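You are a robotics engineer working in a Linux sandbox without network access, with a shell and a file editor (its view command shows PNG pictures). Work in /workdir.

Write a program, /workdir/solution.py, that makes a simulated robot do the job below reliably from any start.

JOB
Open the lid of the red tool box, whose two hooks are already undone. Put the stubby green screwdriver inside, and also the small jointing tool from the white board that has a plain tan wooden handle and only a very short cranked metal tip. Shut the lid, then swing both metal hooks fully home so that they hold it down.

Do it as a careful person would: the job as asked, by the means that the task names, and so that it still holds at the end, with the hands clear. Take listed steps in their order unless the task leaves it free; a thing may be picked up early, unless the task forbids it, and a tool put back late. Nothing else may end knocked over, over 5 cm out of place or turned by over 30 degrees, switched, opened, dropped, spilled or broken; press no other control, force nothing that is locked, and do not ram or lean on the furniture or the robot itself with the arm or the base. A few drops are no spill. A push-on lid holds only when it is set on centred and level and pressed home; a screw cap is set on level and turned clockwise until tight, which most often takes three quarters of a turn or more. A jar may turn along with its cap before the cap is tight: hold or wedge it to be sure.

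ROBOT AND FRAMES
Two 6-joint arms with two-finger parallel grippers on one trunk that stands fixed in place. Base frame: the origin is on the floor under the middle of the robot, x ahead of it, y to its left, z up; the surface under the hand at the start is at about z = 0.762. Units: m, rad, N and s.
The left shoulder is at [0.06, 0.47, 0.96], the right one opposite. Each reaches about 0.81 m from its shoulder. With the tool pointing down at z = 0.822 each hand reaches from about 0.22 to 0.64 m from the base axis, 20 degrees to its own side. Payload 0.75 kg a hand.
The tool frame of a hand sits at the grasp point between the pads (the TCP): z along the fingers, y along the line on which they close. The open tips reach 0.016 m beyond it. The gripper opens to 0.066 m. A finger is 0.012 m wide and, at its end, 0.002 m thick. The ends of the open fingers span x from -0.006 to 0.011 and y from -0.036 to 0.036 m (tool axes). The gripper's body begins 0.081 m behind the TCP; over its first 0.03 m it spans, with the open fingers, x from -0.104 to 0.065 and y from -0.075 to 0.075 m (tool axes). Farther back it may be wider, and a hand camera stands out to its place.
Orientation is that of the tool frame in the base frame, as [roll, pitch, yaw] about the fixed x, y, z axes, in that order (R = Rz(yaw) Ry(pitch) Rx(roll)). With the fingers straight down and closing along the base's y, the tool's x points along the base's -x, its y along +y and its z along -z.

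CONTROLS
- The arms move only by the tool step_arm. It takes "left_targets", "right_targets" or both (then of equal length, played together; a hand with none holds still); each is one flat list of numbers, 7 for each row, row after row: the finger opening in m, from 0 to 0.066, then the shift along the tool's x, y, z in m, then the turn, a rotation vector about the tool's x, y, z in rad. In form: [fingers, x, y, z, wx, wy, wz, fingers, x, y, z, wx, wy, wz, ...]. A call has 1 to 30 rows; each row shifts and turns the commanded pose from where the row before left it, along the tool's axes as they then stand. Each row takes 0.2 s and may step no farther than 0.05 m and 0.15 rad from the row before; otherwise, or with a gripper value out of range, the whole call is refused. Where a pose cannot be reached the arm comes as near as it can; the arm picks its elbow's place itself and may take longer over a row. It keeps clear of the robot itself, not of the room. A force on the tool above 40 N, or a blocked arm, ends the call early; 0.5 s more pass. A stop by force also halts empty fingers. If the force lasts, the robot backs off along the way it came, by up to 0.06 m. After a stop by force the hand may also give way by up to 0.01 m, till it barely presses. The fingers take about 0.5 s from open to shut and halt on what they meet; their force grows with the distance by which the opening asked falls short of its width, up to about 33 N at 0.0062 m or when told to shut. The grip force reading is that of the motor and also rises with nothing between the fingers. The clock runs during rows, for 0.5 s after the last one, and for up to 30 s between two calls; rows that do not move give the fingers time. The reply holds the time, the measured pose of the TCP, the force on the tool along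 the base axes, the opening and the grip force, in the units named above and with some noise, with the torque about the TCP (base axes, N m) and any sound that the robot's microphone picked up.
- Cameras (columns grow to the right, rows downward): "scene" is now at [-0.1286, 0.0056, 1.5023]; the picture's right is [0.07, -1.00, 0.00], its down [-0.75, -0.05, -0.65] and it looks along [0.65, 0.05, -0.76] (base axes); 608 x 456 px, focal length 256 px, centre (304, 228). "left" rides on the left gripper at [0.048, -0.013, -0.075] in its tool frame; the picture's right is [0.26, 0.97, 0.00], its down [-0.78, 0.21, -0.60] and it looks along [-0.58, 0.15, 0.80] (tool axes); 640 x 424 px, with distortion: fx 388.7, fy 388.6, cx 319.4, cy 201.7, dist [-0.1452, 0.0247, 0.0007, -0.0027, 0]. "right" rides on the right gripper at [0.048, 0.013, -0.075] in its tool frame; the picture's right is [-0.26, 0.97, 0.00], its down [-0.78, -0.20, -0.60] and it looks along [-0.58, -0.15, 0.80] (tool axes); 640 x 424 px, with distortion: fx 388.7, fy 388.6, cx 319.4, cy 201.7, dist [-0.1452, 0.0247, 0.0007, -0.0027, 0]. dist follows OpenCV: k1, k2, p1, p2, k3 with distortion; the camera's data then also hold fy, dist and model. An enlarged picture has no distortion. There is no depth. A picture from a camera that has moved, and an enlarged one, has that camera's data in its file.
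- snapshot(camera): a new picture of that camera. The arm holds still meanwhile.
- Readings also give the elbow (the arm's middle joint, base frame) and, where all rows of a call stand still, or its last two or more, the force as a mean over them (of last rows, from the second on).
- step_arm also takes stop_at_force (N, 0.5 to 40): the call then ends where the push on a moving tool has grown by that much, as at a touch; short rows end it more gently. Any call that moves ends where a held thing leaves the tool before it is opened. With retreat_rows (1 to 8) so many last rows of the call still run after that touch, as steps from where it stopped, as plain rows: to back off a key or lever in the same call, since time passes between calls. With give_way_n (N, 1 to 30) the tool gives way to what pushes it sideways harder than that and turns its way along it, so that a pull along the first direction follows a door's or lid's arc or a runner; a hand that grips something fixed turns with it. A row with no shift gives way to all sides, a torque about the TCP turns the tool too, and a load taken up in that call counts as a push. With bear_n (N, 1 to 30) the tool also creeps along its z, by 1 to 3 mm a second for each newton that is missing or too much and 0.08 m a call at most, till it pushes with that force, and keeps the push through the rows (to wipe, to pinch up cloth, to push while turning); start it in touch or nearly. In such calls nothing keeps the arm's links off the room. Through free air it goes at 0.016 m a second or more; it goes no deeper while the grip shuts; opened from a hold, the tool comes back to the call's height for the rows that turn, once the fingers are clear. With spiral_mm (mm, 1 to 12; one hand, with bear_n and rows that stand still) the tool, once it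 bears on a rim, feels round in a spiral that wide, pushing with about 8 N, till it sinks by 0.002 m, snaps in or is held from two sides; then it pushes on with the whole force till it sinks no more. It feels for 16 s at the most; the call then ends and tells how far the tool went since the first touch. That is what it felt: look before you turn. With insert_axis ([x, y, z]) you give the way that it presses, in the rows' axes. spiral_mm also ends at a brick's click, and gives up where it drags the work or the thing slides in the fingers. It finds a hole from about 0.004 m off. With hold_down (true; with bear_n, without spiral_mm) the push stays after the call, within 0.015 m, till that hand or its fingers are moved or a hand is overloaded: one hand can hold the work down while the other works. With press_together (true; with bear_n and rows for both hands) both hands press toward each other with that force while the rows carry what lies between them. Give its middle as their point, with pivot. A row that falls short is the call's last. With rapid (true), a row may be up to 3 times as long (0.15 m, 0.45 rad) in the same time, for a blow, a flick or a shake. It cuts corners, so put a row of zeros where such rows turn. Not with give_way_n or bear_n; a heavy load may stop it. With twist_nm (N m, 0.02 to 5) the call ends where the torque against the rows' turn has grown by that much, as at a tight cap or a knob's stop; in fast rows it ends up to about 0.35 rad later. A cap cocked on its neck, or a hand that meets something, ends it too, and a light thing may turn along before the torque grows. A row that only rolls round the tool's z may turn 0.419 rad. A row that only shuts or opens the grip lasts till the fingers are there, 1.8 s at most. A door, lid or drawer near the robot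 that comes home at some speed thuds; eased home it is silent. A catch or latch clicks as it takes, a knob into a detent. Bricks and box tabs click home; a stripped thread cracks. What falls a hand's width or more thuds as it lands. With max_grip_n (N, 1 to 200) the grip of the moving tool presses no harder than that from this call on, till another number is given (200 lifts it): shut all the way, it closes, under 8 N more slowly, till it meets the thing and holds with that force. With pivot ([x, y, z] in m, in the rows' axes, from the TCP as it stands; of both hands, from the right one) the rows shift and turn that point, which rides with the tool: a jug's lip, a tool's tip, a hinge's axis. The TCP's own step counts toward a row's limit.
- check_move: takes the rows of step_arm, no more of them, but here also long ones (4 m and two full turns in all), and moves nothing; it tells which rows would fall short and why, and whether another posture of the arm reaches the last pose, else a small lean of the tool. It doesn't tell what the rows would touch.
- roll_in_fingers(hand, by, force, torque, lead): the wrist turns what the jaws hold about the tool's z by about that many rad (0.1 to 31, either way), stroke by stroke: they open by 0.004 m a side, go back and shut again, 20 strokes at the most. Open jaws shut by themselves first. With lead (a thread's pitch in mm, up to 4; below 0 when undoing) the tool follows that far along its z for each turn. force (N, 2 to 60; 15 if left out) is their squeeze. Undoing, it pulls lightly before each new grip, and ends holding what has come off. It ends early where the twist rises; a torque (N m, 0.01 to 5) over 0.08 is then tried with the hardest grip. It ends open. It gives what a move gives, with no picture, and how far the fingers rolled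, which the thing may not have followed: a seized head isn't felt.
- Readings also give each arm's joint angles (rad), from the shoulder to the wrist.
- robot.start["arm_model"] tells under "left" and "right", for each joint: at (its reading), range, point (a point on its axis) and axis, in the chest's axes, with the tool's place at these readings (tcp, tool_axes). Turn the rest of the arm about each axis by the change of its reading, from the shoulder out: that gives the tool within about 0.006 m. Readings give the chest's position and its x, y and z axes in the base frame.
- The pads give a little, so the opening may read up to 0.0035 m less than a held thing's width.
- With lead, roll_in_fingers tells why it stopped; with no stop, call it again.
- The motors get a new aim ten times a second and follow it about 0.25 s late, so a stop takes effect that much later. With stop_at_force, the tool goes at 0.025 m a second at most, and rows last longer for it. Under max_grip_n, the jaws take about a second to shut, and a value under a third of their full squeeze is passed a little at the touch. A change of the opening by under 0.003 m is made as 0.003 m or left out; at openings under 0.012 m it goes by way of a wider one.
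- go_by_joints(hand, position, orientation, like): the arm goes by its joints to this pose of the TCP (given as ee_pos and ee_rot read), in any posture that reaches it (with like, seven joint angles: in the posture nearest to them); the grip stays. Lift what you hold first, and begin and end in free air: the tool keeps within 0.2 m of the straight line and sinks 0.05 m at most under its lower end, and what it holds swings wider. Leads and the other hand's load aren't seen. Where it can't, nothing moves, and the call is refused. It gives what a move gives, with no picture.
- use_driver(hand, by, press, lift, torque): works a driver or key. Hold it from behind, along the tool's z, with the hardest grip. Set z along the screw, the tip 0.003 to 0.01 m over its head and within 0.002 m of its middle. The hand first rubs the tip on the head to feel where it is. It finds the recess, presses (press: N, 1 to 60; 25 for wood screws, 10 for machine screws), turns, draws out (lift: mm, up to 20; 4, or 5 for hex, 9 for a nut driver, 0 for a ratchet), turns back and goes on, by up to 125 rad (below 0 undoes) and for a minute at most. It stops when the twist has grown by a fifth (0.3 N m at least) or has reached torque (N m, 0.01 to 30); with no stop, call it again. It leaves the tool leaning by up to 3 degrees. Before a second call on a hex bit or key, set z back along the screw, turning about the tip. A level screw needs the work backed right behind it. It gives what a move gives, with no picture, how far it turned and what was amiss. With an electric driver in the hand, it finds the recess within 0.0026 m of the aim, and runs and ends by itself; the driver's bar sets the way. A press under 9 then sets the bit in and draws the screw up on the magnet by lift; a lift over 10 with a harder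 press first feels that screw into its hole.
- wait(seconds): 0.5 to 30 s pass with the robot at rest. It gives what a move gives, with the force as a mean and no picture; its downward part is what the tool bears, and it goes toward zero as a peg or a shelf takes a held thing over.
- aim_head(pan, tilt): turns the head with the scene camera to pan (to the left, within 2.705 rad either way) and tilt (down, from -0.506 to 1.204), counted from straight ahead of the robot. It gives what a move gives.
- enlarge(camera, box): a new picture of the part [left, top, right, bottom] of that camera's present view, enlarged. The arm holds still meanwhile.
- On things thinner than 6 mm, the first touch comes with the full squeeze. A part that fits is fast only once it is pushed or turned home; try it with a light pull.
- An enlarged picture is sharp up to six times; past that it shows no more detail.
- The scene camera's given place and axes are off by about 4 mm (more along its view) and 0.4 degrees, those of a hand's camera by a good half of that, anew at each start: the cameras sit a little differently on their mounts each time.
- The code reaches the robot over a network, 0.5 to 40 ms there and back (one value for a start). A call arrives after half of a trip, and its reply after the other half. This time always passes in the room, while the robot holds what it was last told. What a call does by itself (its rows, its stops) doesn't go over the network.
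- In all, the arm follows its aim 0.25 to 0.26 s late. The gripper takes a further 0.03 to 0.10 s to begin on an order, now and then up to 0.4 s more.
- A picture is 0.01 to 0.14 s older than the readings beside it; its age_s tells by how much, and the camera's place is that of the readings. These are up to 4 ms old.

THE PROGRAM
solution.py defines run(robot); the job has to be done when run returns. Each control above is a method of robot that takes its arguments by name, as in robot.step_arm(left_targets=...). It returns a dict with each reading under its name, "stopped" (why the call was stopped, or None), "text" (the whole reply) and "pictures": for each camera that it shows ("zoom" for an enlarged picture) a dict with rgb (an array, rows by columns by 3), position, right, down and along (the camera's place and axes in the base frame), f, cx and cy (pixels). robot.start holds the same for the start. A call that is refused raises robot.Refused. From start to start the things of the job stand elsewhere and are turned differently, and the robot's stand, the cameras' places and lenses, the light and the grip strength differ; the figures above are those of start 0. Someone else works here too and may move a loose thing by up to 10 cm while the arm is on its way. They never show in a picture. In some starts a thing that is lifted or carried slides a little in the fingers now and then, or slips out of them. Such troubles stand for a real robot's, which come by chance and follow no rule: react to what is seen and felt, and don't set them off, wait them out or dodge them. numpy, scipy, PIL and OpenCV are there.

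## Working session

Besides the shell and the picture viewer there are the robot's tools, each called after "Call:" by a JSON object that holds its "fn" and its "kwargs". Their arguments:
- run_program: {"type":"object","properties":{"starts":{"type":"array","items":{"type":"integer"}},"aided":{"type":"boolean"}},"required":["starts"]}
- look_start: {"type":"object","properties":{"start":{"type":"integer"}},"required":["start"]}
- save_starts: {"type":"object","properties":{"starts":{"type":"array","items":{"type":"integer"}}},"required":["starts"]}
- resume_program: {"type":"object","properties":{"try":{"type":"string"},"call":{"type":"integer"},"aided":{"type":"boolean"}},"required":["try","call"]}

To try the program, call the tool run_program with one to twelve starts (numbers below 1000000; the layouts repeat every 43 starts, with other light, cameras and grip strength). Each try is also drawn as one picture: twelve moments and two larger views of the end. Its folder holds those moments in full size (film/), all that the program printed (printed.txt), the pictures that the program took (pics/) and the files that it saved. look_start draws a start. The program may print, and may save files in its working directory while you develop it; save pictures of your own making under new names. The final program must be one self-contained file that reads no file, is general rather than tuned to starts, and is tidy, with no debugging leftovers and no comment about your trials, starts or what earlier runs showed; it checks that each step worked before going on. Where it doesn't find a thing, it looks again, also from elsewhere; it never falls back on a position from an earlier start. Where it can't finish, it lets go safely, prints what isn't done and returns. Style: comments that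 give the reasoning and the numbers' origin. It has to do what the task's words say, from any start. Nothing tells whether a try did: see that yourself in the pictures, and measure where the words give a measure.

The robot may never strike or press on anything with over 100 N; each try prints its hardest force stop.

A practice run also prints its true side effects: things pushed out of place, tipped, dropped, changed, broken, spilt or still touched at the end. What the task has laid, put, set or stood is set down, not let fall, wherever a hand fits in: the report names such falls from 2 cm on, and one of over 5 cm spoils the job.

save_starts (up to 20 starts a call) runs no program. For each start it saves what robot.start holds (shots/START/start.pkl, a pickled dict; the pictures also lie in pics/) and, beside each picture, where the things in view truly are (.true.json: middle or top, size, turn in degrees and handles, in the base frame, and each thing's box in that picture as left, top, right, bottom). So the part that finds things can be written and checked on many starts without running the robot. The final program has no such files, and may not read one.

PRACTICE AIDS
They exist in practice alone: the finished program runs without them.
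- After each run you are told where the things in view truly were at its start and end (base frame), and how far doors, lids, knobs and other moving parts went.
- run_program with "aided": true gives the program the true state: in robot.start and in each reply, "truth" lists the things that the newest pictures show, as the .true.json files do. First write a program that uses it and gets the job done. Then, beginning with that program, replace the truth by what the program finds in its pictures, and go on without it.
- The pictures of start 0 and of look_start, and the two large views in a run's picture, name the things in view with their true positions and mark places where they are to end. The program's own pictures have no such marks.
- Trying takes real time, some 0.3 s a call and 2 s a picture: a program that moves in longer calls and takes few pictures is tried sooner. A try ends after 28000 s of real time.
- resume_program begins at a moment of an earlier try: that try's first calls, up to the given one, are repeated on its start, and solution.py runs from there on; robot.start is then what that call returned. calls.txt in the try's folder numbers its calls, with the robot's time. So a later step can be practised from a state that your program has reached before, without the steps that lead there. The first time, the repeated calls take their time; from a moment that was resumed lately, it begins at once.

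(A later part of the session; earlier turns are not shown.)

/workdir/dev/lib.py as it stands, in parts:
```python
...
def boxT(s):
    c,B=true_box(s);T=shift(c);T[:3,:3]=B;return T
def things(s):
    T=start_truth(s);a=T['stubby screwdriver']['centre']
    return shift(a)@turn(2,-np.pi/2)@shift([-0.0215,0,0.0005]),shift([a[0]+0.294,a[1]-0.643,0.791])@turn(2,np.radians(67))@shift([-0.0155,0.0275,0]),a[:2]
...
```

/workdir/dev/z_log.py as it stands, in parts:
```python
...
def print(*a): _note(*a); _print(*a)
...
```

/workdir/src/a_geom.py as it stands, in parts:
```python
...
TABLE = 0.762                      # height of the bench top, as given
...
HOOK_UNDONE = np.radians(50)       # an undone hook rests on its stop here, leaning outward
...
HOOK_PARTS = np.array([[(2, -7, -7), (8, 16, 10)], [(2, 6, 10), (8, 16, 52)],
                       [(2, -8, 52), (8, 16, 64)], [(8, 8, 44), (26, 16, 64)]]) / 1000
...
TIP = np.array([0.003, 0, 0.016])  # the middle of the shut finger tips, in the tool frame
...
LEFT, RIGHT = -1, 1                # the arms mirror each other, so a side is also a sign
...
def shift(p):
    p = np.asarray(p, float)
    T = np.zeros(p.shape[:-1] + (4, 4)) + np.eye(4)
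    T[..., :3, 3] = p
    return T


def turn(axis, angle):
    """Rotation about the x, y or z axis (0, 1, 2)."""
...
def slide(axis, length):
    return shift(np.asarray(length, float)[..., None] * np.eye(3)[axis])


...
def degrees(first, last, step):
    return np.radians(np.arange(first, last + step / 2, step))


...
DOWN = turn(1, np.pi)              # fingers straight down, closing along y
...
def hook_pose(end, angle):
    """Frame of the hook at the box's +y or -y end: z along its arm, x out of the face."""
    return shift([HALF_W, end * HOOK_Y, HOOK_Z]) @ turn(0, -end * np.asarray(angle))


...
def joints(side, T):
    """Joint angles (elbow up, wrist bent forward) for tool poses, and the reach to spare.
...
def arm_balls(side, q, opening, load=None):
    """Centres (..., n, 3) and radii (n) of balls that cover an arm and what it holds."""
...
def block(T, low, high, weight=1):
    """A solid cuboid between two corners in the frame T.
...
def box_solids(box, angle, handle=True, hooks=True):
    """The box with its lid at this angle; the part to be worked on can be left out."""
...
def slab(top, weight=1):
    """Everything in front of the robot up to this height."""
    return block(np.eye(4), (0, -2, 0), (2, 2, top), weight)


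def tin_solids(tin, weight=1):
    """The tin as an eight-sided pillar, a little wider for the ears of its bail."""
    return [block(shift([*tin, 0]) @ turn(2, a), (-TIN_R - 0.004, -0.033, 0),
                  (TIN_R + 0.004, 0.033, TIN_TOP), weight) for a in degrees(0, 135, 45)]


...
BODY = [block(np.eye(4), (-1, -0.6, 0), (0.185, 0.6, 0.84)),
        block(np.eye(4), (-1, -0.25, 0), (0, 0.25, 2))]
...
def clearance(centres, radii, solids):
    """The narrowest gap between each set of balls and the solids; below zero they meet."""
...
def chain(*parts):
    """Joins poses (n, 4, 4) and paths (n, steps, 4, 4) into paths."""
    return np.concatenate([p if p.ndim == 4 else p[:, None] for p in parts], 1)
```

```bash
cd /workdir; sed -n 330,650p src/f_job.py
```

```text
        level = levels[levels < height + 0.006].max(initial=levels[0])
        return level if height - level < 0.012 else height - 0.004

    def in_box(self, point):
        x, y, z = place(inv(self.box), [point[:3]])[0]
        return abs(x) < HALF_W and abs(y) < HALF_L and z < RIM / 2

    def spot(self, tool, picture, least):
        """Corrects a tool's place from a hand's picture, where it should score at least so much."""
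        self.learn(picture)
        pose = self.places[tool]
        search = ToolSearch(picture, tool, pose[:3, 3], 0.013)
        score, state = search.matches(yaw_of(pose) + degrees(-10, 10, 5), [pose[2, 2] < 0])[0]
        note("  spot", round(float(score), 2), state, ((state[:3] - pose[:3, 3]) @ pose[:3, :3] * 1000).round(1))
        if score < least:
            self.lose(tool, pose)
            raise Trouble(f"the {tool.name} is not where it was")
        self.places[tool] = lying(tool, state)

    def lose(self, tool, pose):
        self.places.pop(tool, None)
        self.lost[tool] = pose[:3, 3]

    def stow_plan(self, tool, box, enough=0.012):
        """After a miss the fingers try another site, as something may lie beside the first."""
        site = (0, 0.5, -0.5)[self.misses[tool] % 3]
        return plan_stow(tool, self.places[tool], box, self.room_for(tool, box), site, enough)

    def pick(self, tool, plan):
        side, arm, pose = plan.side, self.arms[plan.side], self.places[tool]
        path, near = inv(pose) @ plan.path, joints(side, plan.path[0])[0]
        self.spot(tool, self.view(side, pose[:3, 3], 0.25, near=near), 0.42)
        # The nearer pictures show only a part of the tool, but from much the posture of the
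        # grip, so that the arm's own error cancels.
        self.travel(side, self.places[tool] @ path[0])
        self.spot(tool, self.look(side), 0.37)
        self.way_out = [partial(self.arms.follow, side, self.places[tool] @ path[1::-1], 2 * SLOW)]
        self.arms.settle(side, self.places[tool] @ path[1], 0.004)
        self.spot(tool, self.look(side), 0.33)
        pose = self.places[tool]
        path = pose @ path
        self.lose(tool, pose)
        self.misses[tool] += 1
        self.way_out = self.letting_go(side, plan.opening, path[2::-1])
        self.arms.open(side, plan.opening)
        self.arms.settle(side, between(path[1], path[2], 0.25))
        self.arms.lower(side, path[2:3])
        width = self.arms.grip(side, 0)
        note("grip", tool.name, width)
        if not holds(tool, width):
            raise Trouble(f"the fingers missed the {tool.name}")
        self.misses[tool] -= 1
        grasp = grasp_of(pose, arm.pose)
        arm.load = tool_balls(tool, inv(grasp))
        self.held = Held(tool, side, grasp, np.array([path[3], path[1], arm.pose]), plan.opening)
        self.leave([partial(self.arms.follow, side, path[2:], 2 * SLOW)])

    def check_grip(self):
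        """Tells whether a tool is still between the fingers, and forgets it if it isn't."""
        if self.held:
            arm = self.arms[self.held.side]
            if not holds(self.held.tool, self.arms.grip(arm.side, 0)):
                self.lose(self.held.tool, arm.pose)
                self.held = arm.load = None
        return bool(self.held)

    def lay(self, way, opening):
        """Lowers the held tool along a way, from the first pose of it, and lets go."""
        tool, side, grasp = self.held[:3]
        arm = self.arms[side]
        self.way_out = [partial(self.arms.follow, side, way[::-1], 2 * SLOW)]
        self.arms.settle(side, way[0], 0.005)
        self.arms.lower(side, way[1:], 1.5 * SLOW)
        if not self.check_grip():
            raise Trouble(f"the {tool.name} has slipped out of the fingers")
        laid = arm.pose @ inv(grasp)
        self.held = arm.load = None
        self.lost[tool] = laid[:3, 3]
        self.leave(self.letting_go(side, opening, way[::-1]))
        return laid

    def put(self):
        """Lays the held tool in the box, and looks that it is there."""
        tool, side, grasp, way_back, opening = self.held
        if self.in_box(way_back[-1, :3, 3]):       # it had fallen in: it is only set down afresh
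            laid = self.put_back()
        else:
            plan = self.lid and plan_put(tool, grasp, self.box, self.room_for(tool, self.box), side)
            if not plan:
                self.put_back()
                raise Trouble(f"the {tool.name} can't be laid in the box as it was held")
            laid = self.lay(self.approach(side, plan.path[::-1], 0), plan.opening)
        self.stowed[tool] = inv(self.box) @ laid
        middle = np.r_[laid[:2, 3], TABLE + WALL + tool.radius]
        picture = self.view(side, middle, 0.3)
        self.learn(picture)
        score, state = ToolSearch(picture, tool, middle, 0.08).matches(degrees(0, 355, 5),
                                                                       tool.overs, 3)[0]
        note("  inside", round(float(score), 2), state)
        pose = lying(tool, state) if score > LIKELY else self.find(tool)
        if pose is None:
            print(f"The {tool.name} was laid on the box's floor, but is not to be seen there.")
        elif self.in_box(pose[:3, 3]):
            self.stowed[tool] = inv(self.box) @ pose
        else:
            del self.stowed[tool]
            self.places[tool] = pose
            raise Trouble(f"the {tool.name} has not stayed in the box")

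    def put_back(self):
        self.travel(self.held.side, self.held.way_back[0])
        return self.lay(self.held.way_back, self.held.opening)

    def stow(self, tool):
        fallen_in = self.in_box(self.places[tool][:3, 3])
        if not fallen_in and self.make_room((tool,), ()):
            return
        _, plan = self.stow_plan(tool, self.box)
        if fallen_in and (not plan or self.misses[tool] > 2):      # no hand fits in there
            self.stowed[tool] = inv(self.box) @ self.places.pop(tool)
        elif plan:
            self.pick(tool, plan)
            self.put()
        else:
            self.lose(tool, self.places[tool])
            raise Trouble(f"no hand can both take the {tool.name} and lay it in the box")

    # ------------------------------------------------------------ the hooks
    def hook_angle(self, end):
        """Measures a hook's angle, with the scene camera if that faces it, else with a hand's."""
        target = place(self.box, [[HALF_W + 0.01, end * (HOOK_Y + 0.015), HOOK_Z + 0.03]])[0]
        if self.box[0, 0] < 0:
            self.park()
            picture = self.zoom(target, 0.12)
        else:
            side = LEFT if end * self.box[1, 1] > 0 else RIGHT
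            self.park(-side)
            picture = self.view(side, target, 0.2, -self.box[:3, 0] - Z)
        self.learn(picture)
        scores = hook_scores(picture, self.box, end)
        note("hook", end, scores.max().round(2), np.median(scores).round(2), scores.argmax() - 10)
        return np.radians(scores.argmax() - 10)

    def shut_hook(self, end):
        plan = plan_hook(self.box, self.room(), end)
        if not plan:
            raise Trouble("a hook is out of reach")
        side = plan.side
        path = self.approach(side, plan.path, HOOK_OPENING)
        inward = -end * self.box[:3, 1]
        back = shift(-0.012 * inward) @ path[-1]
        self.way_out = [partial(self.arms.follow, side, path[::-1])]
        self.arms.move(side, between(path[0], path[1], 0.4))
        self.arms.settle(side, path[1], 0.003)
        self.arms.move(side, path[2:-1])
        self.pushes[end] += 1
        beyond = 0.005 + 0.003 * self.pushes[end]
        self.arms.move(side, [path[-1], shift(beyond * inward) @ path[-1]], pressing=True)
        note("hook pressed", (self.arms[side].pose[:3, 3] - path[-1, :3, 3]) @ self.box[:3, :3] * 1000)
        self.leave([partial(self.arms.move, side, [back, back @ slide(2, -0.06)], 2 * SLOW)])
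        self.estimate.loosen_box(0.003)
        if self.hook_angle(end) > np.radians(6):
            raise Trouble("a hook is not fully home")
        self.hooked.add(end)

    # ------------------------------------------------------------ sliding the box
    def ease(self, box, work):
        """The merit of the best way to do a piece of work with the box standing here."""
        if work == SLIDE:
            return plan_slide(self.box, box, self.lid, self.room())[0] + 0.003
        if work == LID:
            return plan_lid(box, self.room())[0]
        if work in ENDS:
            return merit(plan_hook(box, self.room(), work))
        return self.stow_plan(work, box, 0.008)[0]

    def stands(self, overhang):
        """Free places for the box, as (how far its outline has to go, pose), the nearest first.

        They reach no farther out than the box did at first, as the board lies beyond it.
        """
        x, y, yaw = grid(np.arange(0.3, 0.45, 0.02), self.home[1, 3] + np.arange(-0.15, 0.1, 0.03),
                         degrees(-40, 40, 10) + np.pi * (self.box[0, 0] < 0))
        boxes = on_bench(x, y, yaw)
        patch = np.array(grid(np.linspace(-1, 1, 9), np.linspace(-1, 1, 17), [1])).T
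        outline = patch[np.abs(patch[:, :2]).max(1) == 1] * [HALF_W, HALF_L, 0.03]
        then = place(boxes, outline)
        free = ((clearance(then, 0, self.room()[:-1]) > 0.012) & (x - HALF_W > self.edge - overhang)
                & (then[..., 0].max(1) < place(self.home, outline)[:, 0].max() + 0.005))
        far = np.linalg.norm(then - place(self.box, outline), axis=2).mean(1)
        return sorted(zip(far[free], boxes[free]), key=lambda stand: stand[0])

    def make_room(self, now, later):
        """Slides the box if the work at hand goes badly where it stands.  Tells whether it did.

        A place is worth the least merit of that work, up to 11 mm, less 6 mm for each slide that
        it takes (to get there, and for the later work) and 2 mm for each 0.1 m of the way.
        """
        def worth(box, works, cost, to_beat):
            least = 0.011
            cost += 0.006 * any(self.ease(box, work) < 0.005 for work in later)
            for work in works:
                if least - cost > to_beat:
                    least = min(least, self.ease(box, work))
            return least - cost

        best, goal = worth(self.box, now, 0, -2), None
        for far, stand in self.stands(0.02 if self.lid or LID in now else 0.06):
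            cost = 0.006 + 0.02 * far
            if 0.011 - cost > best:
                best, goal = max((best, goal), (worth(stand, (SLIDE, *now), cost, best), stand),
                                 key=lambda option: option[0])
        if goal is not None and best > -0.5:
            self.slide_box(goal)
        return goal is not None and best > -0.5

    def restore_box(self):
        """Slides the box back to where it belongs, or as far that way as the hands can follow."""
        for share in (1, 0.9, 0.8, 0.65, 0.5):
            goal = between(self.box, self.home, share)
            if self.ease(goal, SLIDE) > 0.003:
                return self.slide_box(goal)
        raise Trouble("the box can't be slid back")

    def slide_box(self, goal):
        _, plans = plan_slide(self.box, goal, self.lid, self.room())
        if not all(plans.values()):
            raise Trouble("the box's ends are out of reach")
        first = self.box
        for plan in plans.values():
            self.arms.grip(plan.side, 0, 10)
            self.travel(plan.side, plan.path[0])
        self.check_box(self.zoom(self.box[:3, 3] + 0.1 * Z, 0.27))
        if apart(first, self.box)[0] > 0.008:
            raise Trouble("the box has been moved")
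        self.way_out = [self.arms.unclamp]
        self.arms.play({plan.side: self.arms[plan.side].along(plan.path[1])
                        for plan in plans.values()}, SLOW)
        self.last_seen = None
        self.arms.clamp()
        # The box trails the soft arms by 10 to 15 mm, which a second and a third go make up for.
        for _ in range(3):
            self.arms.carry(np.array([between(self.box, goal, t) for t in np.linspace(0.2, 1, 5)])
                            @ inv(self.box))
            self.estimate.set_box(goal, 0.012)
            self.check_box(self.zoom(goal[:3, 3] + 0.1 * Z, 0.27))
            distance, angle = apart(self.box, goal)
            note("slide", round(distance * 1000), np.degrees(angle).round(1), self.robot.last['left_force'], self.robot.last['right_force'])
            if not 0.005 < distance + HALF_L * angle < 0.035:      # there, or the tips slip
                break
        self.leave()
        self.estimate.loosen_box(0.003)

    # ------------------------------------------------------------ the order of things
    def advance(self):
        """Looks how things stand and does the next step.  Tells whether all is done."""
        self.check_grip()
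        self.leave()
        if self.held:
            self.put()
        self.survey()
        missing = tuple(tool for tool in TOOLS if tool not in self.stowed)
        undone = tuple(end for end in ENDS if end not in self.hooked)
        unplaced = [tool for tool in missing if tool not in self.places]
        if not self.calibrated:
            self.calibrate()
        elif unplaced:
            pose = self.find(unplaced[0])
            if pose is None:
                raise Trouble(f"the {unplaced[0].name} is not to be seen")
            self.places[unplaced[0]] = pose
        elif missing and not self.lid:
            if not self.make_room((LID, *missing), undone):
                self.open_lid()
        elif missing:
            self.stow(missing[0])
        elif self.lid:
            if not self.make_room((LID,), undone):
                self.shut_lid()
        elif undone:
            if not self.make_room(undone[:1], undone[1:]):
                self.shut_hook(undone[0])
        elif apart(self.box, self.home)[0] > 0.03 or apart(self.box, self.home)[1] > 0.3:
            self.restore_box()
        else:
            return True
        return False

    def give_up(self):
        """Sets down what is held, takes the hands away and says what is left to do."""
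        for step in (self.leave, lambda: self.check_grip() and self.put_back(), self.leave, self.park):
            with suppress(Trouble):
                step()
        left = [f"put the {tool.name} in the box" for tool in TOOLS if tool not in self.stowed]
        left += ["shut the lid"] * bool(left or self.lid)
        left += ["swing the hooks home"] * (len(self.hooked) < len(ENDS))
        print("Not done:", ", ".join(left or ["slide the box back to its place"]))


def run(robot):
    job = Job(robot)
    troubles = []
    for _ in range(70):                    # the job takes about a dozen steps if nothing goes amiss
        try:
            if job.advance():
                print("Both tools are in the box; the lid is shut and both hooks are home.")
                return
            troubles.append(None)
        except Trouble as trouble:
            print(f"Trying again, as {trouble}.")
            troubles.append(str(trouble))
            if troubles[-8:].count(troubles[-1]) > 3:
                break
    job.give_up()
```

```bash
cd /workdir; cat src/c_sight.py; cat dev/z_log.py dev/lib.py n.sh mk.sh
```

```text
# ---------------------------------------------------------------- pictures
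HEAD = 0                           # the scene camera, beside LEFT and RIGHT


class Picture:
    """A picture with its lens, its camera's given pose and the best estimate of the true one."""

    def __init__(self, data, camera, motors):
        self.rgb, self.camera, self.motors = data["rgb"], camera, motors
        self.given = shift(data["position"])
        axes = np.array([data["right"], data["down"], data["along"]]).T
        self.given[:3, :3] = Rotation.from_matrix(axes).as_matrix()
        self.pose = self.given
        self.focal = np.array([data["f"], data.get("fy", data["f"])])
        self.centre = np.array([data["cx"], data["cy"]]) - 0.5
        self.dist = np.array(data.get("dist", np.zeros(5)), float)
        # The square root evens out contrast between the lamps' glare and the shadows.
        self.tone = cv2.GaussianBlur(np.sqrt(self.rgb.astype(np.float32) + 4), (0, 0), 1.0)
        self.free = np.ones(self.rgb.shape[:2], np.float32)

    @property
    def eye(self):
        return self.pose[:3, 3]

    def pixels(self, points, pose=None):
        pose = self.pose if pose is None else pose
        d = (points - pose[:3, 3]) @ pose[:3, :3]
        depth = np.maximum(d[..., 2], 1e-4)
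        x, y = d[..., 0] / depth, d[..., 1] / depth
        k1, k2, p1, p2 = self.dist[:4]
        r = np.minimum(x * x + y * y, 2)           # the lens model holds only near the picture
        k = 1 + r * (k1 + r * k2)
        tangential = np.minimum(r, 1) < 1
        uv = np.stack([x * k + tangential * (2 * p1 * x * y + p2 * (r + 2 * x * x)),
                       y * k + tangential * (2 * p2 * x * y + p1 * (r + 2 * y * y))], -1)
        return np.clip(uv * self.focal + self.centre, -1e4, 1e4)

    def rays(self, uv):
        """Unit lines of sight through pixels (n, 2)."""
        flat = cv2.undistortPoints(((uv - self.centre) / self.focal)[:, None], np.eye(3), self.dist)
        return unit(np.c_[flat[:, 0], np.ones(len(uv))]) @ self.pose[:3, :3].T

    def mask(self, centres, radii):
        """Marks what these balls cover, with a margin that grows with their distance."""
        height, width = self.free.shape
        u, v = np.meshgrid(np.arange(1.5, width, 4), np.arange(1.5, height, 4))
        far = np.linalg.norm(centres - self.eye, axis=1)
        radii = radii + 0.002 + 0.015 * far
        ahead = far > radii + 0.012                # the camera itself sits within some
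        cosines = self.rays(np.c_[u.ravel(), v.ravel()]) @ unit(centres - self.eye)[ahead].T
        covered = (cosines > np.sqrt(1 - (radii / far)[ahead] ** 2)).any(1).reshape(u.shape)
        self.free = cv2.resize(np.float32(~covered), (width, height))

    def shows(self, points):
        return sample(self.free, self.pixels(points)) > 0.99

    def from_above(self, middle, radius, pixel):
        """What a camera in the same place would see of a level square if it looked straight down."""
        steps = np.arange(-radius, radius, pixel)
        x, y = np.meshgrid(middle[0] + steps, middle[1] - steps)
        uv = self.pixels(np.stack([x, y, 0 * x + middle[2]], -1))
        blur = 0.4 * pixel * self.focal[0] / np.linalg.norm(middle - self.eye)
        top = Picture(dict(rgb=sample(cv2.GaussianBlur(self.rgb, (0, 0), blur), uv),
                           position=self.eye, right=X, down=-Y, along=-Z,
                           f=(self.eye[2] - middle[2]) / pixel,
                           cx=(self.eye[0] - x[0, 0]) / pixel + 0.5,
                           cy=(y[0, 0] - self.eye[1]) / pixel + 0.5), self.camera, self.motors)
        top.free = cv2.erode(sample(self.free, uv), np.ones((3, 3)))
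        return top

    def normals(self, points, ways):
        """Pixels of points on edges, and the directions across those edges in the picture."""
        uv = self.pixels(points)
        along = unit(self.pixels(points + 1e-4 * ways) - uv + 1e-12)
        return uv, along[..., ::-1] * [1, -1]

    def edge_maps(self, slack):
        """Edge strength, 0 to 1, across each of 12 directions, within slack pixels."""
        gx, gy = (cv2.Sobel(self.tone, -1, *d) / 4 for d in ((1, 0), (0, 1)))
        maps = []
        for a in degrees(0, 165, 15):
            c, s = np.float32([np.cos(a), np.sin(a)])
            across = np.linalg.norm(gx * c + gy * s, axis=2)
            across = np.maximum(across - np.linalg.norm(gy * c - gx * s, axis=2), 0)
            strength = np.where(self.free > 0.99, across / (across + 1), 0.15)
            maps.append(cv2.dilate(strength, np.ones((2 * slack + 1,) * 2, np.uint8)))
        return np.array(maps)

    def edge_strength(self, maps, points, ways):
        uv, normal = self.normals(points, ways)
        u, v = np.moveaxis(np.rint(uv).astype(int), -1, 0)
        inside = (u >= 0) & (v >= 0) & (u < maps.shape[2]) & (v < maps.shape[1])
        return np.where(inside, maps[direction_bins(normal), v * inside, u * inside], 0.15)

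    def redness(self):
        """Red over green: the box's paint keeps this under the blue lamp as under the orange."""
        red, green = self.tone[..., 0] ** 2, self.tone[..., 1] ** 2
        return (red - green) / (red + green + 20)


def direction_bins(normals):
    return np.rint(np.arctan2(normals[..., 1], normals[..., 0]) * 12 / np.pi).astype(int) % 12


def sample(image, uv, outside=0):
    """The image's values at pixels (..., 2)."""
    flat = np.float32(uv).reshape(-1, 2)
    padded = np.resize(flat, (len(flat) // 1000 + 1, 1000, 2))
    values = cv2.remap(image, padded, None, cv2.INTER_LINEAR, borderValue=(outside,) * 4)
    return values.reshape(-1, *image.shape[2:])[:len(flat)].reshape(uv.shape[:-1] + image.shape[2:])


def hidden(eye, points, solids):
    """Whether a solid stands between the eye and each point."""
    result = np.zeros(len(points), bool)
    for into, half, _ in solids:
        start = into[:3, :3] @ eye + into[:3, 3]
        way = place(into, points) - start + 1e-12
        near, far = np.sort([(-half - start) / way, (half - start) / way], 0)
        result |= (near.max(1) < np.minimum(far.min(1), 0.99)) & (far.min(1) > 0)
    return result


def cuboid_edges(T, low, high, eye, step, radius=0.0):
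    """Points on the edges of a cuboid that face the eye, and those edges' directions."""
    eye = place(inv(T), [eye])[0]
    low, high = np.minimum(low, high), np.maximum(low, high)
    points, ways = [], []
    for a, sb, sc in itertools.product(range(3), (-1, 1), (-1, 1)):
        way, faces = np.eye(3)[a], np.eye(3)[[(a + 1) % 3, (a + 2) % 3]] * [[sb], [sc]]
        out = faces.sum(0)
        corner = np.where(out > 0, high, low) * np.abs(out)
        facing = faces @ (eye - corner) > 0
        if facing.any():
            # A rounded edge shows its middle between two faces, else where sight grazes it.
            bulge = unit(out if facing.all() else np.cross(way, eye - corner))
            bulge *= np.sign(bulge @ out)
            t = np.arange(low[a] + 2 * radius + step / 2, high[a] - 2 * radius, step)
            points.append(corner + radius * (bulge - out) + np.outer(t, way))
            ways.append(np.tile(way, (len(t), 1)))
    return place(T, np.concatenate(points)), np.concatenate(ways) @ T[:3, :3].T


def box_parts(box, angle):
    """The box as one cuboid, or as two with its lid open."""
    w, l = HALF_W, HALF_L
    if angle == 0:
        return [(box, (-w, -l, 0), (w, l, LID_TOP))]
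    return [(box, (-w, -l, 0), (w, l, RIM)),
            (box @ lid_pose(angle), (-w, -l, RIM), (w, l, LID_TOP))]


def box_edges(box, angle, eye, step, others=()):
    parts = box_parts(box, angle)
    edges = []
    for part in parts:
        points, ways = cuboid_edges(*part, eye, step, 0.004)
        seen = ~hidden(eye, points, [block(*p) for p in parts if p is not part] + list(others))
        edges.append(np.c_[points, ways][seen])
    return np.hsplit(np.concatenate(edges), 2)


def box_scores(picture, maps, angle, box, moves):
    """How well the picture fits the box when that is shifted by each of these moves (n, 3).

    Its edges should be edges in the picture, with red inside them.
    """
    red = np.clip(picture.redness(), 0, 0.35) * picture.free + 0.1 * (1 - picture.free)
    points, ways = box_edges(box, angle, picture.eye, 0.025)
    lattice = np.array(grid((0.12, 0.88), np.linspace(0.04, 0.96, 7), (0.12, 0.88))).T
    inside = np.concatenate([place(T, low + lattice * np.subtract(high, low))
                             for T, low, high in box_parts(box, angle)])
    return (picture.edge_strength(maps, points + moves[:, None], ways).mean(1)
            + 1.5 * sample(red, picture.pixels(inside + moves[:, None])).mean(1))


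def search_box(picture, angle):
    """The best match for the box anywhere within reach, as (score, x, y, yaw)."""

    def best(maps, x, y, yaw, moves):
        scores = box_scores(picture, maps, angle, on_bench(x, y, yaw), moves)
        return scores.max(), *((x, y) + moves[scores.argmax(), :2]), yaw

    scale = picture.focal[0] / 256
    coarse, fine = picture.edge_maps(round(2 * scale)), picture.edge_maps(round(0.7 * scale))
    far = np.array(grid(np.arange(-0.14, 0.26, 0.014), np.arange(-0.45, 0.45, 0.014), [0])).T
    near = np.array(grid(*[np.linspace(-0.02, 0.02, 11)] * 2, [0])).T
    found = sorted(best(coarse, 0.4, 0, yaw, far) for yaw in degrees(-90, 266 if angle else 86, 4))
    return max(best(fine, x, y, yaw + by, near)
               for _, x, y, yaw in found[-6:] for by in degrees(-3, 3, 1.5))


def lid_seen(picture, box):
    """Whether the picture fits the box better with its lid shut or wide open: that angle."""
    maps = picture.edge_maps(4)
    near = np.array(grid(*[np.linspace(-0.02, 0.02, 9)] * 2, [0])).T
    scores = [box_scores(picture, maps, angle, box, near).max() for angle in (0, LID_OPEN)]
    note("lid", np.round(scores, 2))
    return LID_OPEN * np.argmax(scores)


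def hook_scores(picture, box, end):
    """How well the picture's edges fit a hook at each whole degree from -10 to 90."""
    maps = picture.edge_maps(1)
    scores = []
    for angle in degrees(-10, 90, 1):
        T = box @ hook_pose(end, angle)
        edges = [cuboid_edges(T, low, high, picture.eye, 0.002)
                 for low, high in HOOK_PARTS * [1, end, 1]]
        points, ways = (np.concatenate(e) for e in zip(*edges))
        scores.append(picture.edge_strength(maps, points, ways).mean())
    return np.array(scores)


# ---------------------------------------------------------------- what is truly where
class Estimate:
    """A Kalman filter for the box's pose and for the errors of the cameras and the arms.

    The hands lie some degrees from where their motors say.  An offset on each joint accounts
    for that, and every picture of the box, whose shape is known, tells something about them.
    """
    BOX = slice(0, 3)
    MOUNT = {HEAD: slice(3, 9), LEFT: slice(9, 15), RIGHT: slice(15, 21)}
    JOINTS = {LEFT: slice(21, 27), RIGHT: slice(27, 33)}

    def __init__(self):
        self.x = np.zeros(33)
        head = [0.004, 0.004, 0.006] + [0.007] * 3
        hand = [0.002] * 3 + [0.004] * 3
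        offsets = [0.014, 0.008, 0.012, 0.035, 0.028, 0.028]       # the wrist's are the larger
        self.P = np.diag(np.r_[1, 1, 1, head, hand, hand, offsets, offsets] ** 2)
        self.random = np.random.default_rng(0)

    @property
    def box(self):
        return on_bench(*self.x[self.BOX])

    def offsets(self, side):
        return self.x[self.JOINTS[side]]

    def set_box(self, box, spread):
        self.x[self.BOX] = *box[:2, 3], yaw_of(box)
        self.P[self.BOX] = self.P[:, self.BOX] = 0
        self.loosen_box(spread)

    def loosen_box(self, spread):
        """The box may have slid by about so much, at its middle and at its ends."""
        self.P[self.BOX, self.BOX] += np.diag([spread, spread, spread / HALF_L]) ** 2

    def camera(self, picture, x=None):
        x, side = self.x if x is None else x, picture.camera
        pose = picture.given @ nudge(x[self.MOUNT[side]])
        if side == HEAD:
            return pose
        true = tool_pose(side, picture.motors + x[self.JOINTS[side]])
        return true @ inv(tool_pose(side, picture.motors)) @ pose

    def learn(self, picture, angle, others):
        """Fits the box's edges in a picture and takes that in.  Tells whether they fitted."""
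        if picture.camera != HEAD:         # the offsets drift a little with posture and load
            joints_ = self.JOINTS[picture.camera]
            self.P[joints_, joints_] += 0.002 ** 2 * np.eye(6)

        def seen_from(x):
            return inv(on_bench(*x[self.BOX])) @ self.camera(picture, x)

        back = inv(seen_from(self.x))
        H = np.array([twist(seen_from(self.x + d) @ back) for d in 1e-6 * np.eye(33)]).T / 1e-6
        S = H @ self.P @ H.T + np.diag([0.0005] * 3 + [0.001] * 3) ** 2
        fit = self.fit(picture, angle, others, S)
        if fit:
            gain = self.P @ H.T @ inv(S)
            self.x += gain @ fit[0]
            self.P -= gain @ (S - fit[1]) @ gain.T
        picture.pose = self.camera(picture)
        return bool(fit)

    def fit(self, picture, angle, others, S):
        """The camera's shift and turn in the box's frame, and their covariance, from prior S."""
        box, given, root = self.box, self.camera(picture), np.linalg.cholesky(S)

        def posed(z):                      # z counts in standard deviations
            return box @ nudge(root @ z) @ inv(box) @ given

        z = np.zeros(6)
        for reach in (None, 10, 4, 3):
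            picture.pose = posed(z)
            step = 4 * max(np.linalg.norm(picture.eye - box[:3, 3]) - 0.1, 0.15) / picture.focal[0]
            points, ways = box_edges(box, angle, picture.eye, step, others)
            shown = picture.shows(points)
            if shown.sum() < 30:
                return None
            points, ways = points[shown], ways[shown]
            uv, normal = picture.normals(points, ways)
            J = np.array([((picture.pixels(points, posed(z + d)) - uv) * normal).sum(1)
                          for d in 1e-3 * np.eye(6)]).T / 1e-3
            span = reach or int(np.clip(3 * np.linalg.norm(J, axis=1).max(), 8, 80))
            strength = edge_profiles(picture, uv, normal, span)
            if reach is None:
                z = self.search(strength, J, span)
                continue
            # The strongest edge near each point, to a fraction of a pixel.
            at = np.argmax(strength - 0.1 * np.linspace(-1, 1, 2 * span + 1) ** 2, 1)
            rows, inner = np.arange(len(at)), np.clip(at, 1, 2 * span - 1)
            a, b, c = (strength[rows, inner + k] for k in (-1, 0, 1))
            good = (at == inner) & (b > 0.35)
            off = inner - span + np.clip(0.5 * (a - c) / (a - 2 * b + c - 1e-9), -1, 1)
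            change = np.zeros(6)
            for scale in np.geomspace(span / 2, 1, 8):
                agree = good / (1 + ((off - J @ change) / scale) ** 2) ** 2
                # Neighbouring points err alike, so each counts as if it were 3 px uncertain.
                A = J.T @ (agree[:, None] * J) / 9 + np.eye(6)
                change = np.linalg.solve(A, J.T @ (agree * off) / 9 - z)
            z = z + change
        self.support = (agree > 0.3).mean(), len(agree), np.linalg.norm(z)
        if (agree > 0.3).mean() < 0.4 or np.linalg.norm(z) > 7:
            return None
        return root @ z, root @ inv(A) @ root.T

    def search(self, strength, J, span):
        """Random search, narrowing in rounds, for the pose that puts most points on edges."""
        poses = self.random.normal(size=(8000, 6)) * 1.2
        for width, spread in ((9, 0.3), (7, 0.2), (5, 0.1), (3, 0.05), (3, 0.03), (1, 0)):
            table = np.pad(maximum_filter1d(strength, width, axis=1), ((0, 0), (1, 1)),
                           constant_values=0.25)
            at = np.clip(np.rint(poses @ J.T).astype(int) + span + 1, 0, 2 * span + 2)
            score = table[np.arange(len(J)), at].sum(1) - (poses ** 2).sum(1)
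            best = poses[np.argsort(-score)[:40]]
            poses = np.r_[best, np.repeat(best, 60, 0) + self.random.normal(size=(2400, 6)) * spread]
        return best[0]


def edge_profiles(picture, uv, normal, span):
    """Edge strength, 0 to 1, at each pixel within span across the given edge points."""
    line = uv[:, None] + normal[:, None] * np.arange(-span - 1, span + 2)[:, None]
    along = normal[:, None, ::-1] * [2, -2]
    tone = sum(sample(picture.tone, line + k * along) for k in (-1, 0, 1)) / 3
    contrast = np.linalg.norm(tone[:, 2:] - tone[:, :-2], axis=2)
    free = sample(picture.free, line) > 0.99
    return np.where(free[:, 2:] & free[:, :-2], contrast / (contrast + 1), 0.25)


# ======== development only: logging ========
import pickle, time, traceback
LOG = []; WHAT = ['']; TRUTH = {}; CALLS = [0]
np.set_printoptions(precision=3, suppress=True, linewidth=160)
def _note(*a):
    with open('notes.txt', 'a') as f: f.write('[%d] ' % CALLS[0] + ' '.join(str(x) for x in a) + '\n')
_print = print; note = _note
def print(*a): _note(*a); _print(*a)
class Spy:
    def __init__(s, r): s.r = r; s.start = r.start; s.Refused = r.Refused; s.eat(r.start)
    def eat(s, rep):
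        for t in rep.get('truth') or []:
            old = TRUTH.get(t['name']); TRUTH[t['name']] = t; t['call'] = CALLS[0]
            if old and 'centre' in t and t['name'] not in ('tool box lid',) and 'hook' not in t['name'] and np.linalg.norm(np.subtract(old['centre'], t['centre'])) > 0.006: _note('  truth', t['name'], old['centre'], '->', t['centre'], t.get('yaw'))
    def __getattr__(s, n):
        def f(**k):
            CALLS[0] += 1; rep = getattr(s.r, n)(**k); s.eat(rep)
            if rep.get('stopped'): _note('STOPPED', rep['stopped'])
            for l in rep['text'].split('\n'):
                if any(w in l for w in ('sound', 'heard', 'hear', 'short')): _note('TEXT', l[:200])
            if n == 'step_arm':
                s.last = rep
                F = max(np.linalg.norm(rep[h + '_force']) for h in ('left', 'right'))
                if F > 30: _note('force', round(F))
            return rep
        return f
def _wrap(cls, name, fmt=None):
    old = getattr(cls, name)
    def f(self, *a, **k):
        t = time.process_time()
        if not fmt: WHAT[0] = name + ''.join(' ' + x.name for x in a if hasattr(x, 'name')); _note('>', name, *[getattr(x, 'name', x) for x in a if not isinstance(x, (np.ndarray, Plan))])
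        r = old(self, *a, **k)
        if fmt: fmt(self, r, *a, **k)
        return r
    setattr(cls, name, f)
def _dev(self, p, data, camera):
    LOG.append(dict(call=CALLS[0], data={k: v for k, v in data.items() if k != 'rgb'}, jpg=cv2.imencode('.png', data['rgb'])[1], camera=camera, motors=p.motors, pose=p.pose, x=self.estimate.x.copy(), P=self.estimate.P.copy(), free=np.packbits(p.free > 0.99), lid=self.lid, truth=dict(TRUTH), places={t.name: p for t, p in self.places.items()}, tin=self.tin, held=self.held and (self.held.tool.name, self.held.side, self.held.grasp), hands={s: (a.pose, a.width) for s, a in self.arms.items()}, box=self.box, what=WHAT[0]))
    p.entry = LOG[-1]
def _learn(self, ok, p):
    e = ''
    if 'tool box' in TRUTH: e = ((self.box[:2, 3] - TRUTH['tool box']['centre'][:2]) * 1000).round(1), 'lid', TRUTH['tool box lid']['now']
    p.entry['pose'] = p.pose; p.entry['box'] = self.box
    _note('  learn', p.camera, ok, np.round(getattr(self.estimate, 'support', 0), 2), 'box', self.estimate.x[:2].round(4), np.degrees(self.estimate.x[2]).round(1), e); self.estimate.support = 0
_wrap(Job, 'develop', _dev); _wrap(Job, 'learn', _learn)
_wrap(Arms, 'settle', lambda s, r, side, *a, **k: _note('  settle', side, round(r * 1000, 1)))
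for n in ('survey', 'open_lid', 'shut_lid', 'pick', 'put', 'find', 'shut_hook', 'slide_box', 'calibrate', 'stow', 'take_handle', 'hook_angle'): _wrap(Job, n)
_run = run
def run(robot):
    try: _run(Spy(robot))
    except Exception: _print(traceback.format_exc()[-700:]); _note(traceback.format_exc())
    finally: pickle.dump(LOG, open('log.pkl', 'wb')); _note('cpu', round(time.process_time()))
import sys,time,pickle,glob,json,os
exec(''.join(open(f).read() for f in sorted(glob.glob('/workdir/src/[a-y]_*.py'))))
from util import true_box,start_truth,montage,label,loadpic
np.set_printoptions(precision=3,suppress=True,linewidth=160)
def boxT(s):
    c,B=true_box(s);T=shift(c);T[:3,:3]=B;return T
def things(s):
    T=start_truth(s);a=T['stubby screwdriver']['centre']
    return shift(a)@turn(2,-np.pi/2)@shift([-0.0215,0,0.0005]),shift([a[0]+0.294,a[1]-0.643,0.791])@turn(2,np.radians(67))@shift([-0.0155,0.0275,0]),a[:2]
def motors_of(r,side):
    T=shift(r[NAME[side]+'_ee_pos']);T[:3,:3]=Rotation.from_euler('xyz',r[NAME[side]+'_ee_rot']).as_matrix();return joints(side,T)[0]
def mkpic(data,cam,r):
    p=Picture(data,cam,motors_of(r,cam) if cam else None)
    b=[arm_balls(s,motors_of(r,s),r[NAME[s]+'_grip_width']) for s in(LEFT,RIGHT)];p.mask(*(np.concatenate(x) for x in zip(*b)));return p
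def dots(im,p,P,col=(0,255,0),r=1):
    for u,v in p.pixels(P):cv2.circle(im,(int(u*16),int(v*16)),r*12,col,-1,cv2.LINE_AA,4)
def show(p):
    im=p.rgb.copy();im[cv2.morphologyEx(np.uint8(p.free>0.99),cv2.MORPH_GRADIENT,np.ones((2,2)))>0]=(0,255,255);return im
note=lambda *a:None
def entries(run):
    return pickle.load(open(glob.glob(f'/workdir/runs/{run}/log.pkl')[0],'rb'))
def epic(e):
    d=dict(e['data']);d['rgb']=cv2.imdecode(e['jpg'],1);p=Picture(d,e['camera'],e['motors']);p.pose=e['pose']
    h,w=p.free.shape;p.free=np.unpackbits(e['free'])[:h*w].reshape(h,w).astype(np.float32);return p
def truepose(e,tool):
    if tool is SCREWDRIVER:
        t=e['truth']['stubby screwdriver'];return shift(t['centre'])@turn(2,np.radians(t['yaw']))@shift([-0.0195,0,0.0005])
    t=e['truth']['short jointer'];return shift(t['centre'])@turn(2,np.radians(t['yaw']))@shift([-0.02,0.0173,-0.001])@turn(2,-0.089)
def topview(p,T,hx,hy,res):
    A,B=np.meshgrid(np.arange(*hx,res),-np.arange(*hy,res))
    return sample(p.rgb,p.pixels(place(T,np.c_[A.ravel(),B.ravel(),0*A.ravel()]))).reshape(*A.shape,3)
#!/bin/bash
# condensed notes of a run
grep -v "TEXT heard: thud$\|match\|> survey\|lid \[\|tin 0\|learn\|settle\|take_handle\|hook_angle\|front\|calibrate" /workdir/runs/$1/notes.txt | cut -c1-${2:-150} | sed 's/array//g; s/  */ /g'
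#!/bin/bash
cd /workdir; cat src/[a-y]_*.py "$@" > solution.py; python -m py_compile solution.py && wc -l solution.py
```

```bash
cd /workdir/dev; cat t3.py t4.py; export OMP_NUM_THREADS=1; (time python t3.py 0 > /tmp/t3_0.txt) 2>&1 | grep real & (python t3.py 1 > /tmp/t3_1.txt); wait; cat /tmp/t3_0.txt /tmp/t3_1.txt | sort -n
```

```text
from lib import *
for s in range(int(sys.argv[1]),43,2):
    box=boxT(s);sd,jt,tin=things(s)
    room=lambda w=1:BODY+tin_solids(tin,w)+[slab(TABLE,w)]
    r=[plan_lid(box,room())[0],plan_stow(SCREWDRIVER,sd,box,room(3),0,0.008)[0],plan_stow(JOINTER,jt,box,room(3),0,0.008)[0]]+[merit(plan_hook(box,room(),e)) for e in ENDS]
    r=np.round(np.array(r)*1000).clip(-99)
    print('%2d'%s,box[:2,3].round(3),'%4.0f'%np.degrees(yaw_of(box)),'tin',tin,r,'*' if r.min()<5 else '',flush=True)
from lib import *
import lib
cap={}
def spy(paths,cost,openings,scenes,*a,**k): cap.update(paths=paths,cost=cost,openings=openings,scenes=scenes);return None
lib.best_plan=spy
for s,end in [(13,1),(40,1),(0,1),(4,1),(10,1),(21,1),(23,1),(25,1),(36,1),(20,1),(20,-1),(6,1),(6,-1),(34,-1),(39,-1),(15,-1),(35,-1),(29,-1)]:
    box=boxT(s);sd,jt,tin=things(s)
    plan_hook(box,BODY+tin_solids(tin)+[slab(TABLE)],end)
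    side=LEFT if end>0 else RIGHT
    P=cap['paths'];q,sp=joints(side,P)
    far=np.linalg.norm(P[...,:3,3]-HAND*P[...,:3,2]-shoulder(side),axis=-1).max(1)
    ok=sp.min(1)>-0.015;idx=np.where(ok)[0]
    g=np.min([clearance(*arm_balls(side,q[idx,k],0.05),cap['scenes'][k]) for k in range(6)],0) if len(idx) else np.zeros(0)
    t=place(box@hook_pose(end,0),[[0.02,end*0.016,0.052]])[0]
    line='%d %d tab %s nearest wrist %.3f n %d'%(s,end,t,far.min(),len(idx))
    if len(idx):
        m=np.minimum(g,sp.min(1)[idx]);i=idx[m.argmax()]
        line+=' best gap %.0f spare %.0f far %.3f dir %s cost %.0f'%(g[m.argmax()]*1000,sp[i].min()*1000,far[i],P[i,-1,:3,2].round(2),cap['cost'][i]*1000)
    print(line)
real	1m54.118s
 0 [0.407 0.034]  -17 tin [0.38, 0.41] [  8. -99.  16.  18. -99.] *
 1 [ 0.354 -0.129]   -0 tin [0.38, 0.21] [15. 13. 18. 18.  9.] 
 2 [0.449 0.042] -179 tin [0.38, 0.41] [ 6. 18. 16. 13. 13.] 
 3 [ 0.38  -0.142] -174 tin [0.38, 0.26] [10. 11. 17. 17. 14.] 
 4 [ 0.388 -0.139]  -21 tin [0.38, 0.21] [ 15. -16.  18.  18. -99.] *
 5 [ 0.358 -0.041]  163 tin [0.38, 0.31] [ 9. 18. 16.  9. 14.] 
 6 [ 0.415 -0.211]   37 tin [0.43, 0.16] [ 18.   4.   2. -99. -99.] *
 7 [ 0.378 -0.105]  175 tin [0.38, 0.31] [10. 15. 17. 16.  9.] 
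 8 [ 0.377 -0.083]  178 tin [0.38, 0.31] [14. 16. 17. 16. 11.] 
 9 [ 0.356 -0.088]  174 tin [0.38, 0.31] [14. 17. 17. 16.  8.] 
10 [0.376 0.058]  -39 tin [0.38, 0.36] [ 10. -99.  17.  18. -99.] *
11 [0.384 0.049] -168 tin [0.38, 0.41] [12. 18. 17. 16. 17.] 
12 [ 0.407 -0.103]  155 tin [0.38, 0.31] [11.  9. 16. 17. 18.] 
13 [ 0.443 -0.073]   -5 tin [0.38, 0.31] [  8.  11.  17.  15. -99.] *
14 [ 0.325 -0.052] -179 tin [0.38, 0.31] [19. 18. 17. 13.  9.] 
15 [ 0.404 -0.068]   13 tin [0.38, 0.31] [ 8. 15.  5. -9. 17.] *
16 [ 0.393 -0.154] -151 tin [0.38, 0.26] [13. 11. 17. 17. 18.] 
17 [ 0.387 -0.084]  172 tin [0.38, 0.31] [11. 16. 17. 13. 11.] 
18 [ 0.436 -0.023] -178 tin [0.38, 0.31] [ 6. 17. 17. 16. 16.] 
19 [ 0.373 -0.114]  174 tin [0.38, 0.31] [ 8. 13. 17. 16.  8.] 
20 [ 0.446 -0.123]   13 tin [0.48, 0.21] [  9.  10.   2. -99. -99.] *
21 [ 0.412 -0.232]  -21 tin [0.38, 0.11] [ 10. -99.  17.  18. -99.] *
22 [ 0.365 -0.04 ]  161 tin [0.38, 0.31] [11. 18. 16.  9. 15.] 
23 [ 0.366 -0.136]  -21 tin [0.38, 0.21] [ 17.   4.  18.  18. -99.] *
24 [ 0.411 -0.056] -163 tin [0.38, 0.26] [15. 17. 17. 18. 18.] 
25 [ 0.445 -0.15 ]  -10 tin [0.38, 0.21] [  9.  -4.  18.  16. -99.] *
26 [ 0.434 -0.039]  178 tin [0.38, 0.31] [ 8. 17. 17. 13. 13.] 
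27 [ 0.406 -0.111] -169 tin [0.38, 0.26] [14. 12. 17. 17. 18.] 
28 [ 0.391 -0.041]  170 tin [0.38, 0.31] [13. 17. 17. 13. 16.] 
29 [ 0.407 -0.062]    8 tin [0.38, 0.31] [19. 15. 14.  4. 16.] *
30 [ 0.32 -0.05] -179 tin [0.38, 0.26] [20. 18. 17. 13.  8.] 
31 [0.416 0.043]  175 tin [0.38, 0.41] [13. 18. 17. 13. 16.] 
32 [ 0.345 -0.066] -164 tin [0.38, 0.31] [11. 18. 17. 13. 18.] 
33 [ 0.361 -0.089] -157 tin [0.38, 0.31] [ 9. 17. 17. 11. 18.] 
34 [ 0.365 -0.082]   22 tin [0.38, 0.26] [  9.  15.   7. -99.   6.] *
35 [ 0.419 -0.084]   11 tin [0.38, 0.31] [ 8. 13.  6. -8. 15.] *
36 [0.36  0.052]  -17 tin [0.38, 0.41] [21.  8. 14. 18.  2.] *
37 [0.358 0.018]  164 tin [0.38, 0.36] [15. 18. 17.  9. 14.] 
38 [ 0.373 -0.072] -179 tin [0.38, 0.26] [16. 17. 17. 17. 13.] 
39 [ 0.413 -0.161]   20 tin [0.38, 0.26] [ 14.  10.   9. -99.  15.] *
40 [ 0.417 -0.069]   -9 tin [0.38, 0.31] [ 19.  11.  17.  17. -99.] *
41 [0.39  0.016] -169 tin [0.38, 0.41] [15. 18. 17. 17. 17.] 
42 [ 0.347 -0.074]  174 tin [0.38, 0.31] [18. 17. 17. 16. 10.] 
```

```bash
cd /workdir/dev; cat > h1.py <<'EOF'
from lib import *
rng=np.random.default_rng(0)
def evalp(P,box,room,end,side,finger,opening,LIM=0.587,detail=False):
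    lean0,lean1,tilt0,tilt1,roll0,droll,proud0,proud1,rad0,rad1,mid=P.T
    angles=np.linspace(HOOK_UNDONE+0.25,0,6);t=np.linspace(0,1,6)
    L=lambda a,b:a[:,None]+t*(b-a)[:,None]
    hand=turn(0,-end*L(lean0,lean1))@turn(1,L(tilt0,tilt1)+mid[:,None]*4*t*(1-t))@DOWN@turn(2,L(roll0,roll0+droll))
    loc=np.stack([L(proud0,proud1),0*L(rad0,rad1)+end*0.016,L(rad0,rad1)],-1)
    tips=(hook_pose(end,angles)@shift(loc))[...,:3,3]
    arc=box@shift(tips)@hand@shift(-TIP-finger*Y*opening/2)
    paths=chain(arc[:,0]@slide(2,-0.05),arc)
    low,high=HOOK_PARTS[3]*[1,end,1]
    fixed=box_solids(box,0,hooks=False)
    q,sp=joints(side,paths);sp=sp.min(1)
    g=[];gr=[]
    for k,a in enumerate(np.r_[HOOK_UNDONE,np.minimum(angles-0.23,HOOK_UNDONE)]):
        b=arm_balls(side,q[:,k],opening)
        g.append(clearance(*b,fixed+[block(box@hook_pose(end,a),low,high)]));gr.append(clearance(*b,room))
    g=np.min(g,0);gr=np.min(gr,0)
    over=(0.026-L(proud0,proud1)+0.006*np.abs(hand[...,0,0])).min(1)
    m=np.minimum.reduce([1.5*g,gr,over,sp+0.005])-0.002*(np.abs(lean1-lean0)+np.abs(tilt1-tilt0)+np.abs(droll))
    if detail:return g,gr,over,sp
    return m
lo=np.array([-.5,-.5,-.9,-.9,-9,-.6,.012,.012,.048,.048,-.2]);hi=np.array([1.6,1.6,.5,.5,9,.6,.026,.026,.059,.059,.2])
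def opt(box,room,end,side,finger,opening):
    P=rng.uniform(lo,hi,(1500,11));P[:,1]=P[:,0];P[:,3]=P[:,2];P[:,5]=P[:,10]=0
    for sp in (1,.7,.5,.4,.3,.2,.15,.1,.05,0):
        m=evalp(P,box,room,end,side,finger,opening);i=np.argsort(-m)[:15];B=P[i]
        P=np.r_[B,np.clip(np.repeat(B,20,0)+sp*rng.normal(size=(300,11))*[.2,.2,.1,.1,.3,.15,.003,.003,.003,.003,.05],lo,hi)]
    return m[i[0]],B[0]
L=[(13,1),(40,1),(0,1),(4,1),(10,1),(21,1),(23,1),(25,1),(36,1),(20,1),(20,-1),(6,1),(6,-1),(34,-1),(39,-1),(15,-1),(35,-1),(29,-1)]
for s,end in L[int(sys.argv[1])::2]:
    box=boxT(s);sd,jt,tin=things(s);room=BODY+tin_solids(tin)+[slab(TABLE)];side=LEFT if end>0 else RIGHT
    res=[(*opt(box,room,end,side,f,o),f,o) for f,o in((1,0),(1,0.04),(1,0.066),(-1,0.04),(-1,0.066))]
    m,B,f,o=max(res,key=lambda r:r[0])
    print('%2d %2d'%(s,end),[round(r[0]*1000) for r in res],np.degrees(B[[0,1,2,3,4,5,10]]).round(),(B[6:10]*1000).round(),'g,gr,over,sp',(np.ravel(evalp(B[None],box,room,end,side,f,o,detail=True))*1000).round(),flush=True)
EOF
export OMP_NUM_THREADS=1; python h1.py 0 > /tmp/a.txt & time python h1.py 1 > /tmp/b.txt; wait; cat /tmp/a.txt /tmp/b.txt | sort -n
```

```text
 0  1 [1, 4, 4, 6, 7] [ 78.  53.   1.   3. 189.  20.   3.] [22. 22. 56. 51.] g,gr,over,sp [ 6. 31.  9.  4.]
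 4  1 [-19, -18, -11, -12, -4] [ 81.  88. -16. -10. 200.  24.   2.] [25. 26. 56. 59.] g,gr,over,sp [-2.  0.  4. -8.]
 6  1 [-1, 8, 8, 8, 9] [  20.   29.   12.   13. -184.   -3.   -0.] [22. 17. 59. 48.] g,gr,over,sp [ 6. 10.  9.  8.]
 6 -1 [-8, -7, -1, -8, -4] [  -5.  -15.   -1.    5. -179.   -6.    1.] [26. 21. 58. 59.] g,gr,over,sp [-0. 97.  6. -6.]
10  1 [-14, -11, -10, -11, -10] [  2. -28.  -4. -14. 139.  21.   3.] [12. 16. 58. 55.] g,gr,over,sp [ -5.  93.  15. -11.]
13  1 [2, 6, 8, 2, 10] [  77.   78.    6.    5. -174.   26.    2.] [20. 20. 59. 55.] g,gr,over,sp [ 7. 26. 11.  6.]
15 -1 [8, 9, 11, 8, 10] [ 71.  71.   8.  10. 175. -20.   2.] [20. 18. 56. 50.] g,gr,over,sp [ 8. 87. 12.  8.]
20  1 [-2, 3, 4, 6, 5] [ 22.  44.   4.   4. 182.   2.   0.] [25. 24. 58. 57.] g,gr,over,sp [5. 7. 7. 2.]
20 -1 [0, 5, 7, 3, 2] [ 78.  82.  -2.   0. 170. -33.   3.] [23. 21. 59. 56.] g,gr,over,sp [ 6. 70.  9. 10.]
21  1 [-35, -35, -33, -37, -32] [  61.   58.  -29.  -31. -370.   12.    1.] [26. 15. 58. 58.] g,gr,over,sp [-21. -31.   5. -37.]
23  1 [-14, -12, -4, -8, 1] [  78.   75.   -9.   -7. -167.   29.    1.] [24. 26. 58. 51.] g,gr,over,sp [ 2.  3.  5. -2.]
25  1 [-16, -12, -7, -11, -1] [  80.   71.   -7.  -10. -162.   30.    1.] [18. 25. 58. 49.] g,gr,over,sp [ 1.  5.  4. -4.]
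29 -1 [11, 12, 12, 12, 11] [ 64.  68.  14.  17. 182.  -5.   2.] [19. 18. 57. 54.] g,gr,over,sp [ 9. 50. 13.  9.]
34 -1 [5, 7, 10, 7, 8] [  79.   82.    3.    8. -188.  -18.    2.] [21. 18. 58. 54.] g,gr,over,sp [ 7. 69. 10.  7.]
35 -1 [9, 9, 11, 8, 9] [  74.   77.    8.   11. -185.   -7.    2.] [20. 20. 55. 49.] g,gr,over,sp [ 8. 81. 12.  8.]
36  1 [11, 10, 11, 11, 10] [ 75.  78.   9.  13. 367.  10.   2.] [20. 20. 58. 56.] g,gr,over,sp [ 8. 41. 12. 12.]
39 -1 [1, 5, 3, 0, 5] [ 55.  44.  -3.   2. 353. -15.   3.] [25. 24. 58. 59.] g,gr,over,sp [  5. 100.   6.   2.]
40  1 [2, 6, 8, 5, 9] [  82.   86.    4.    5. -172.   21.    1.] [21. 21. 59. 59.] g,gr,over,sp [ 7. 16. 10. 10.]
real	0m28.925s
user	0m52.695s
sys	0m4.159s
```

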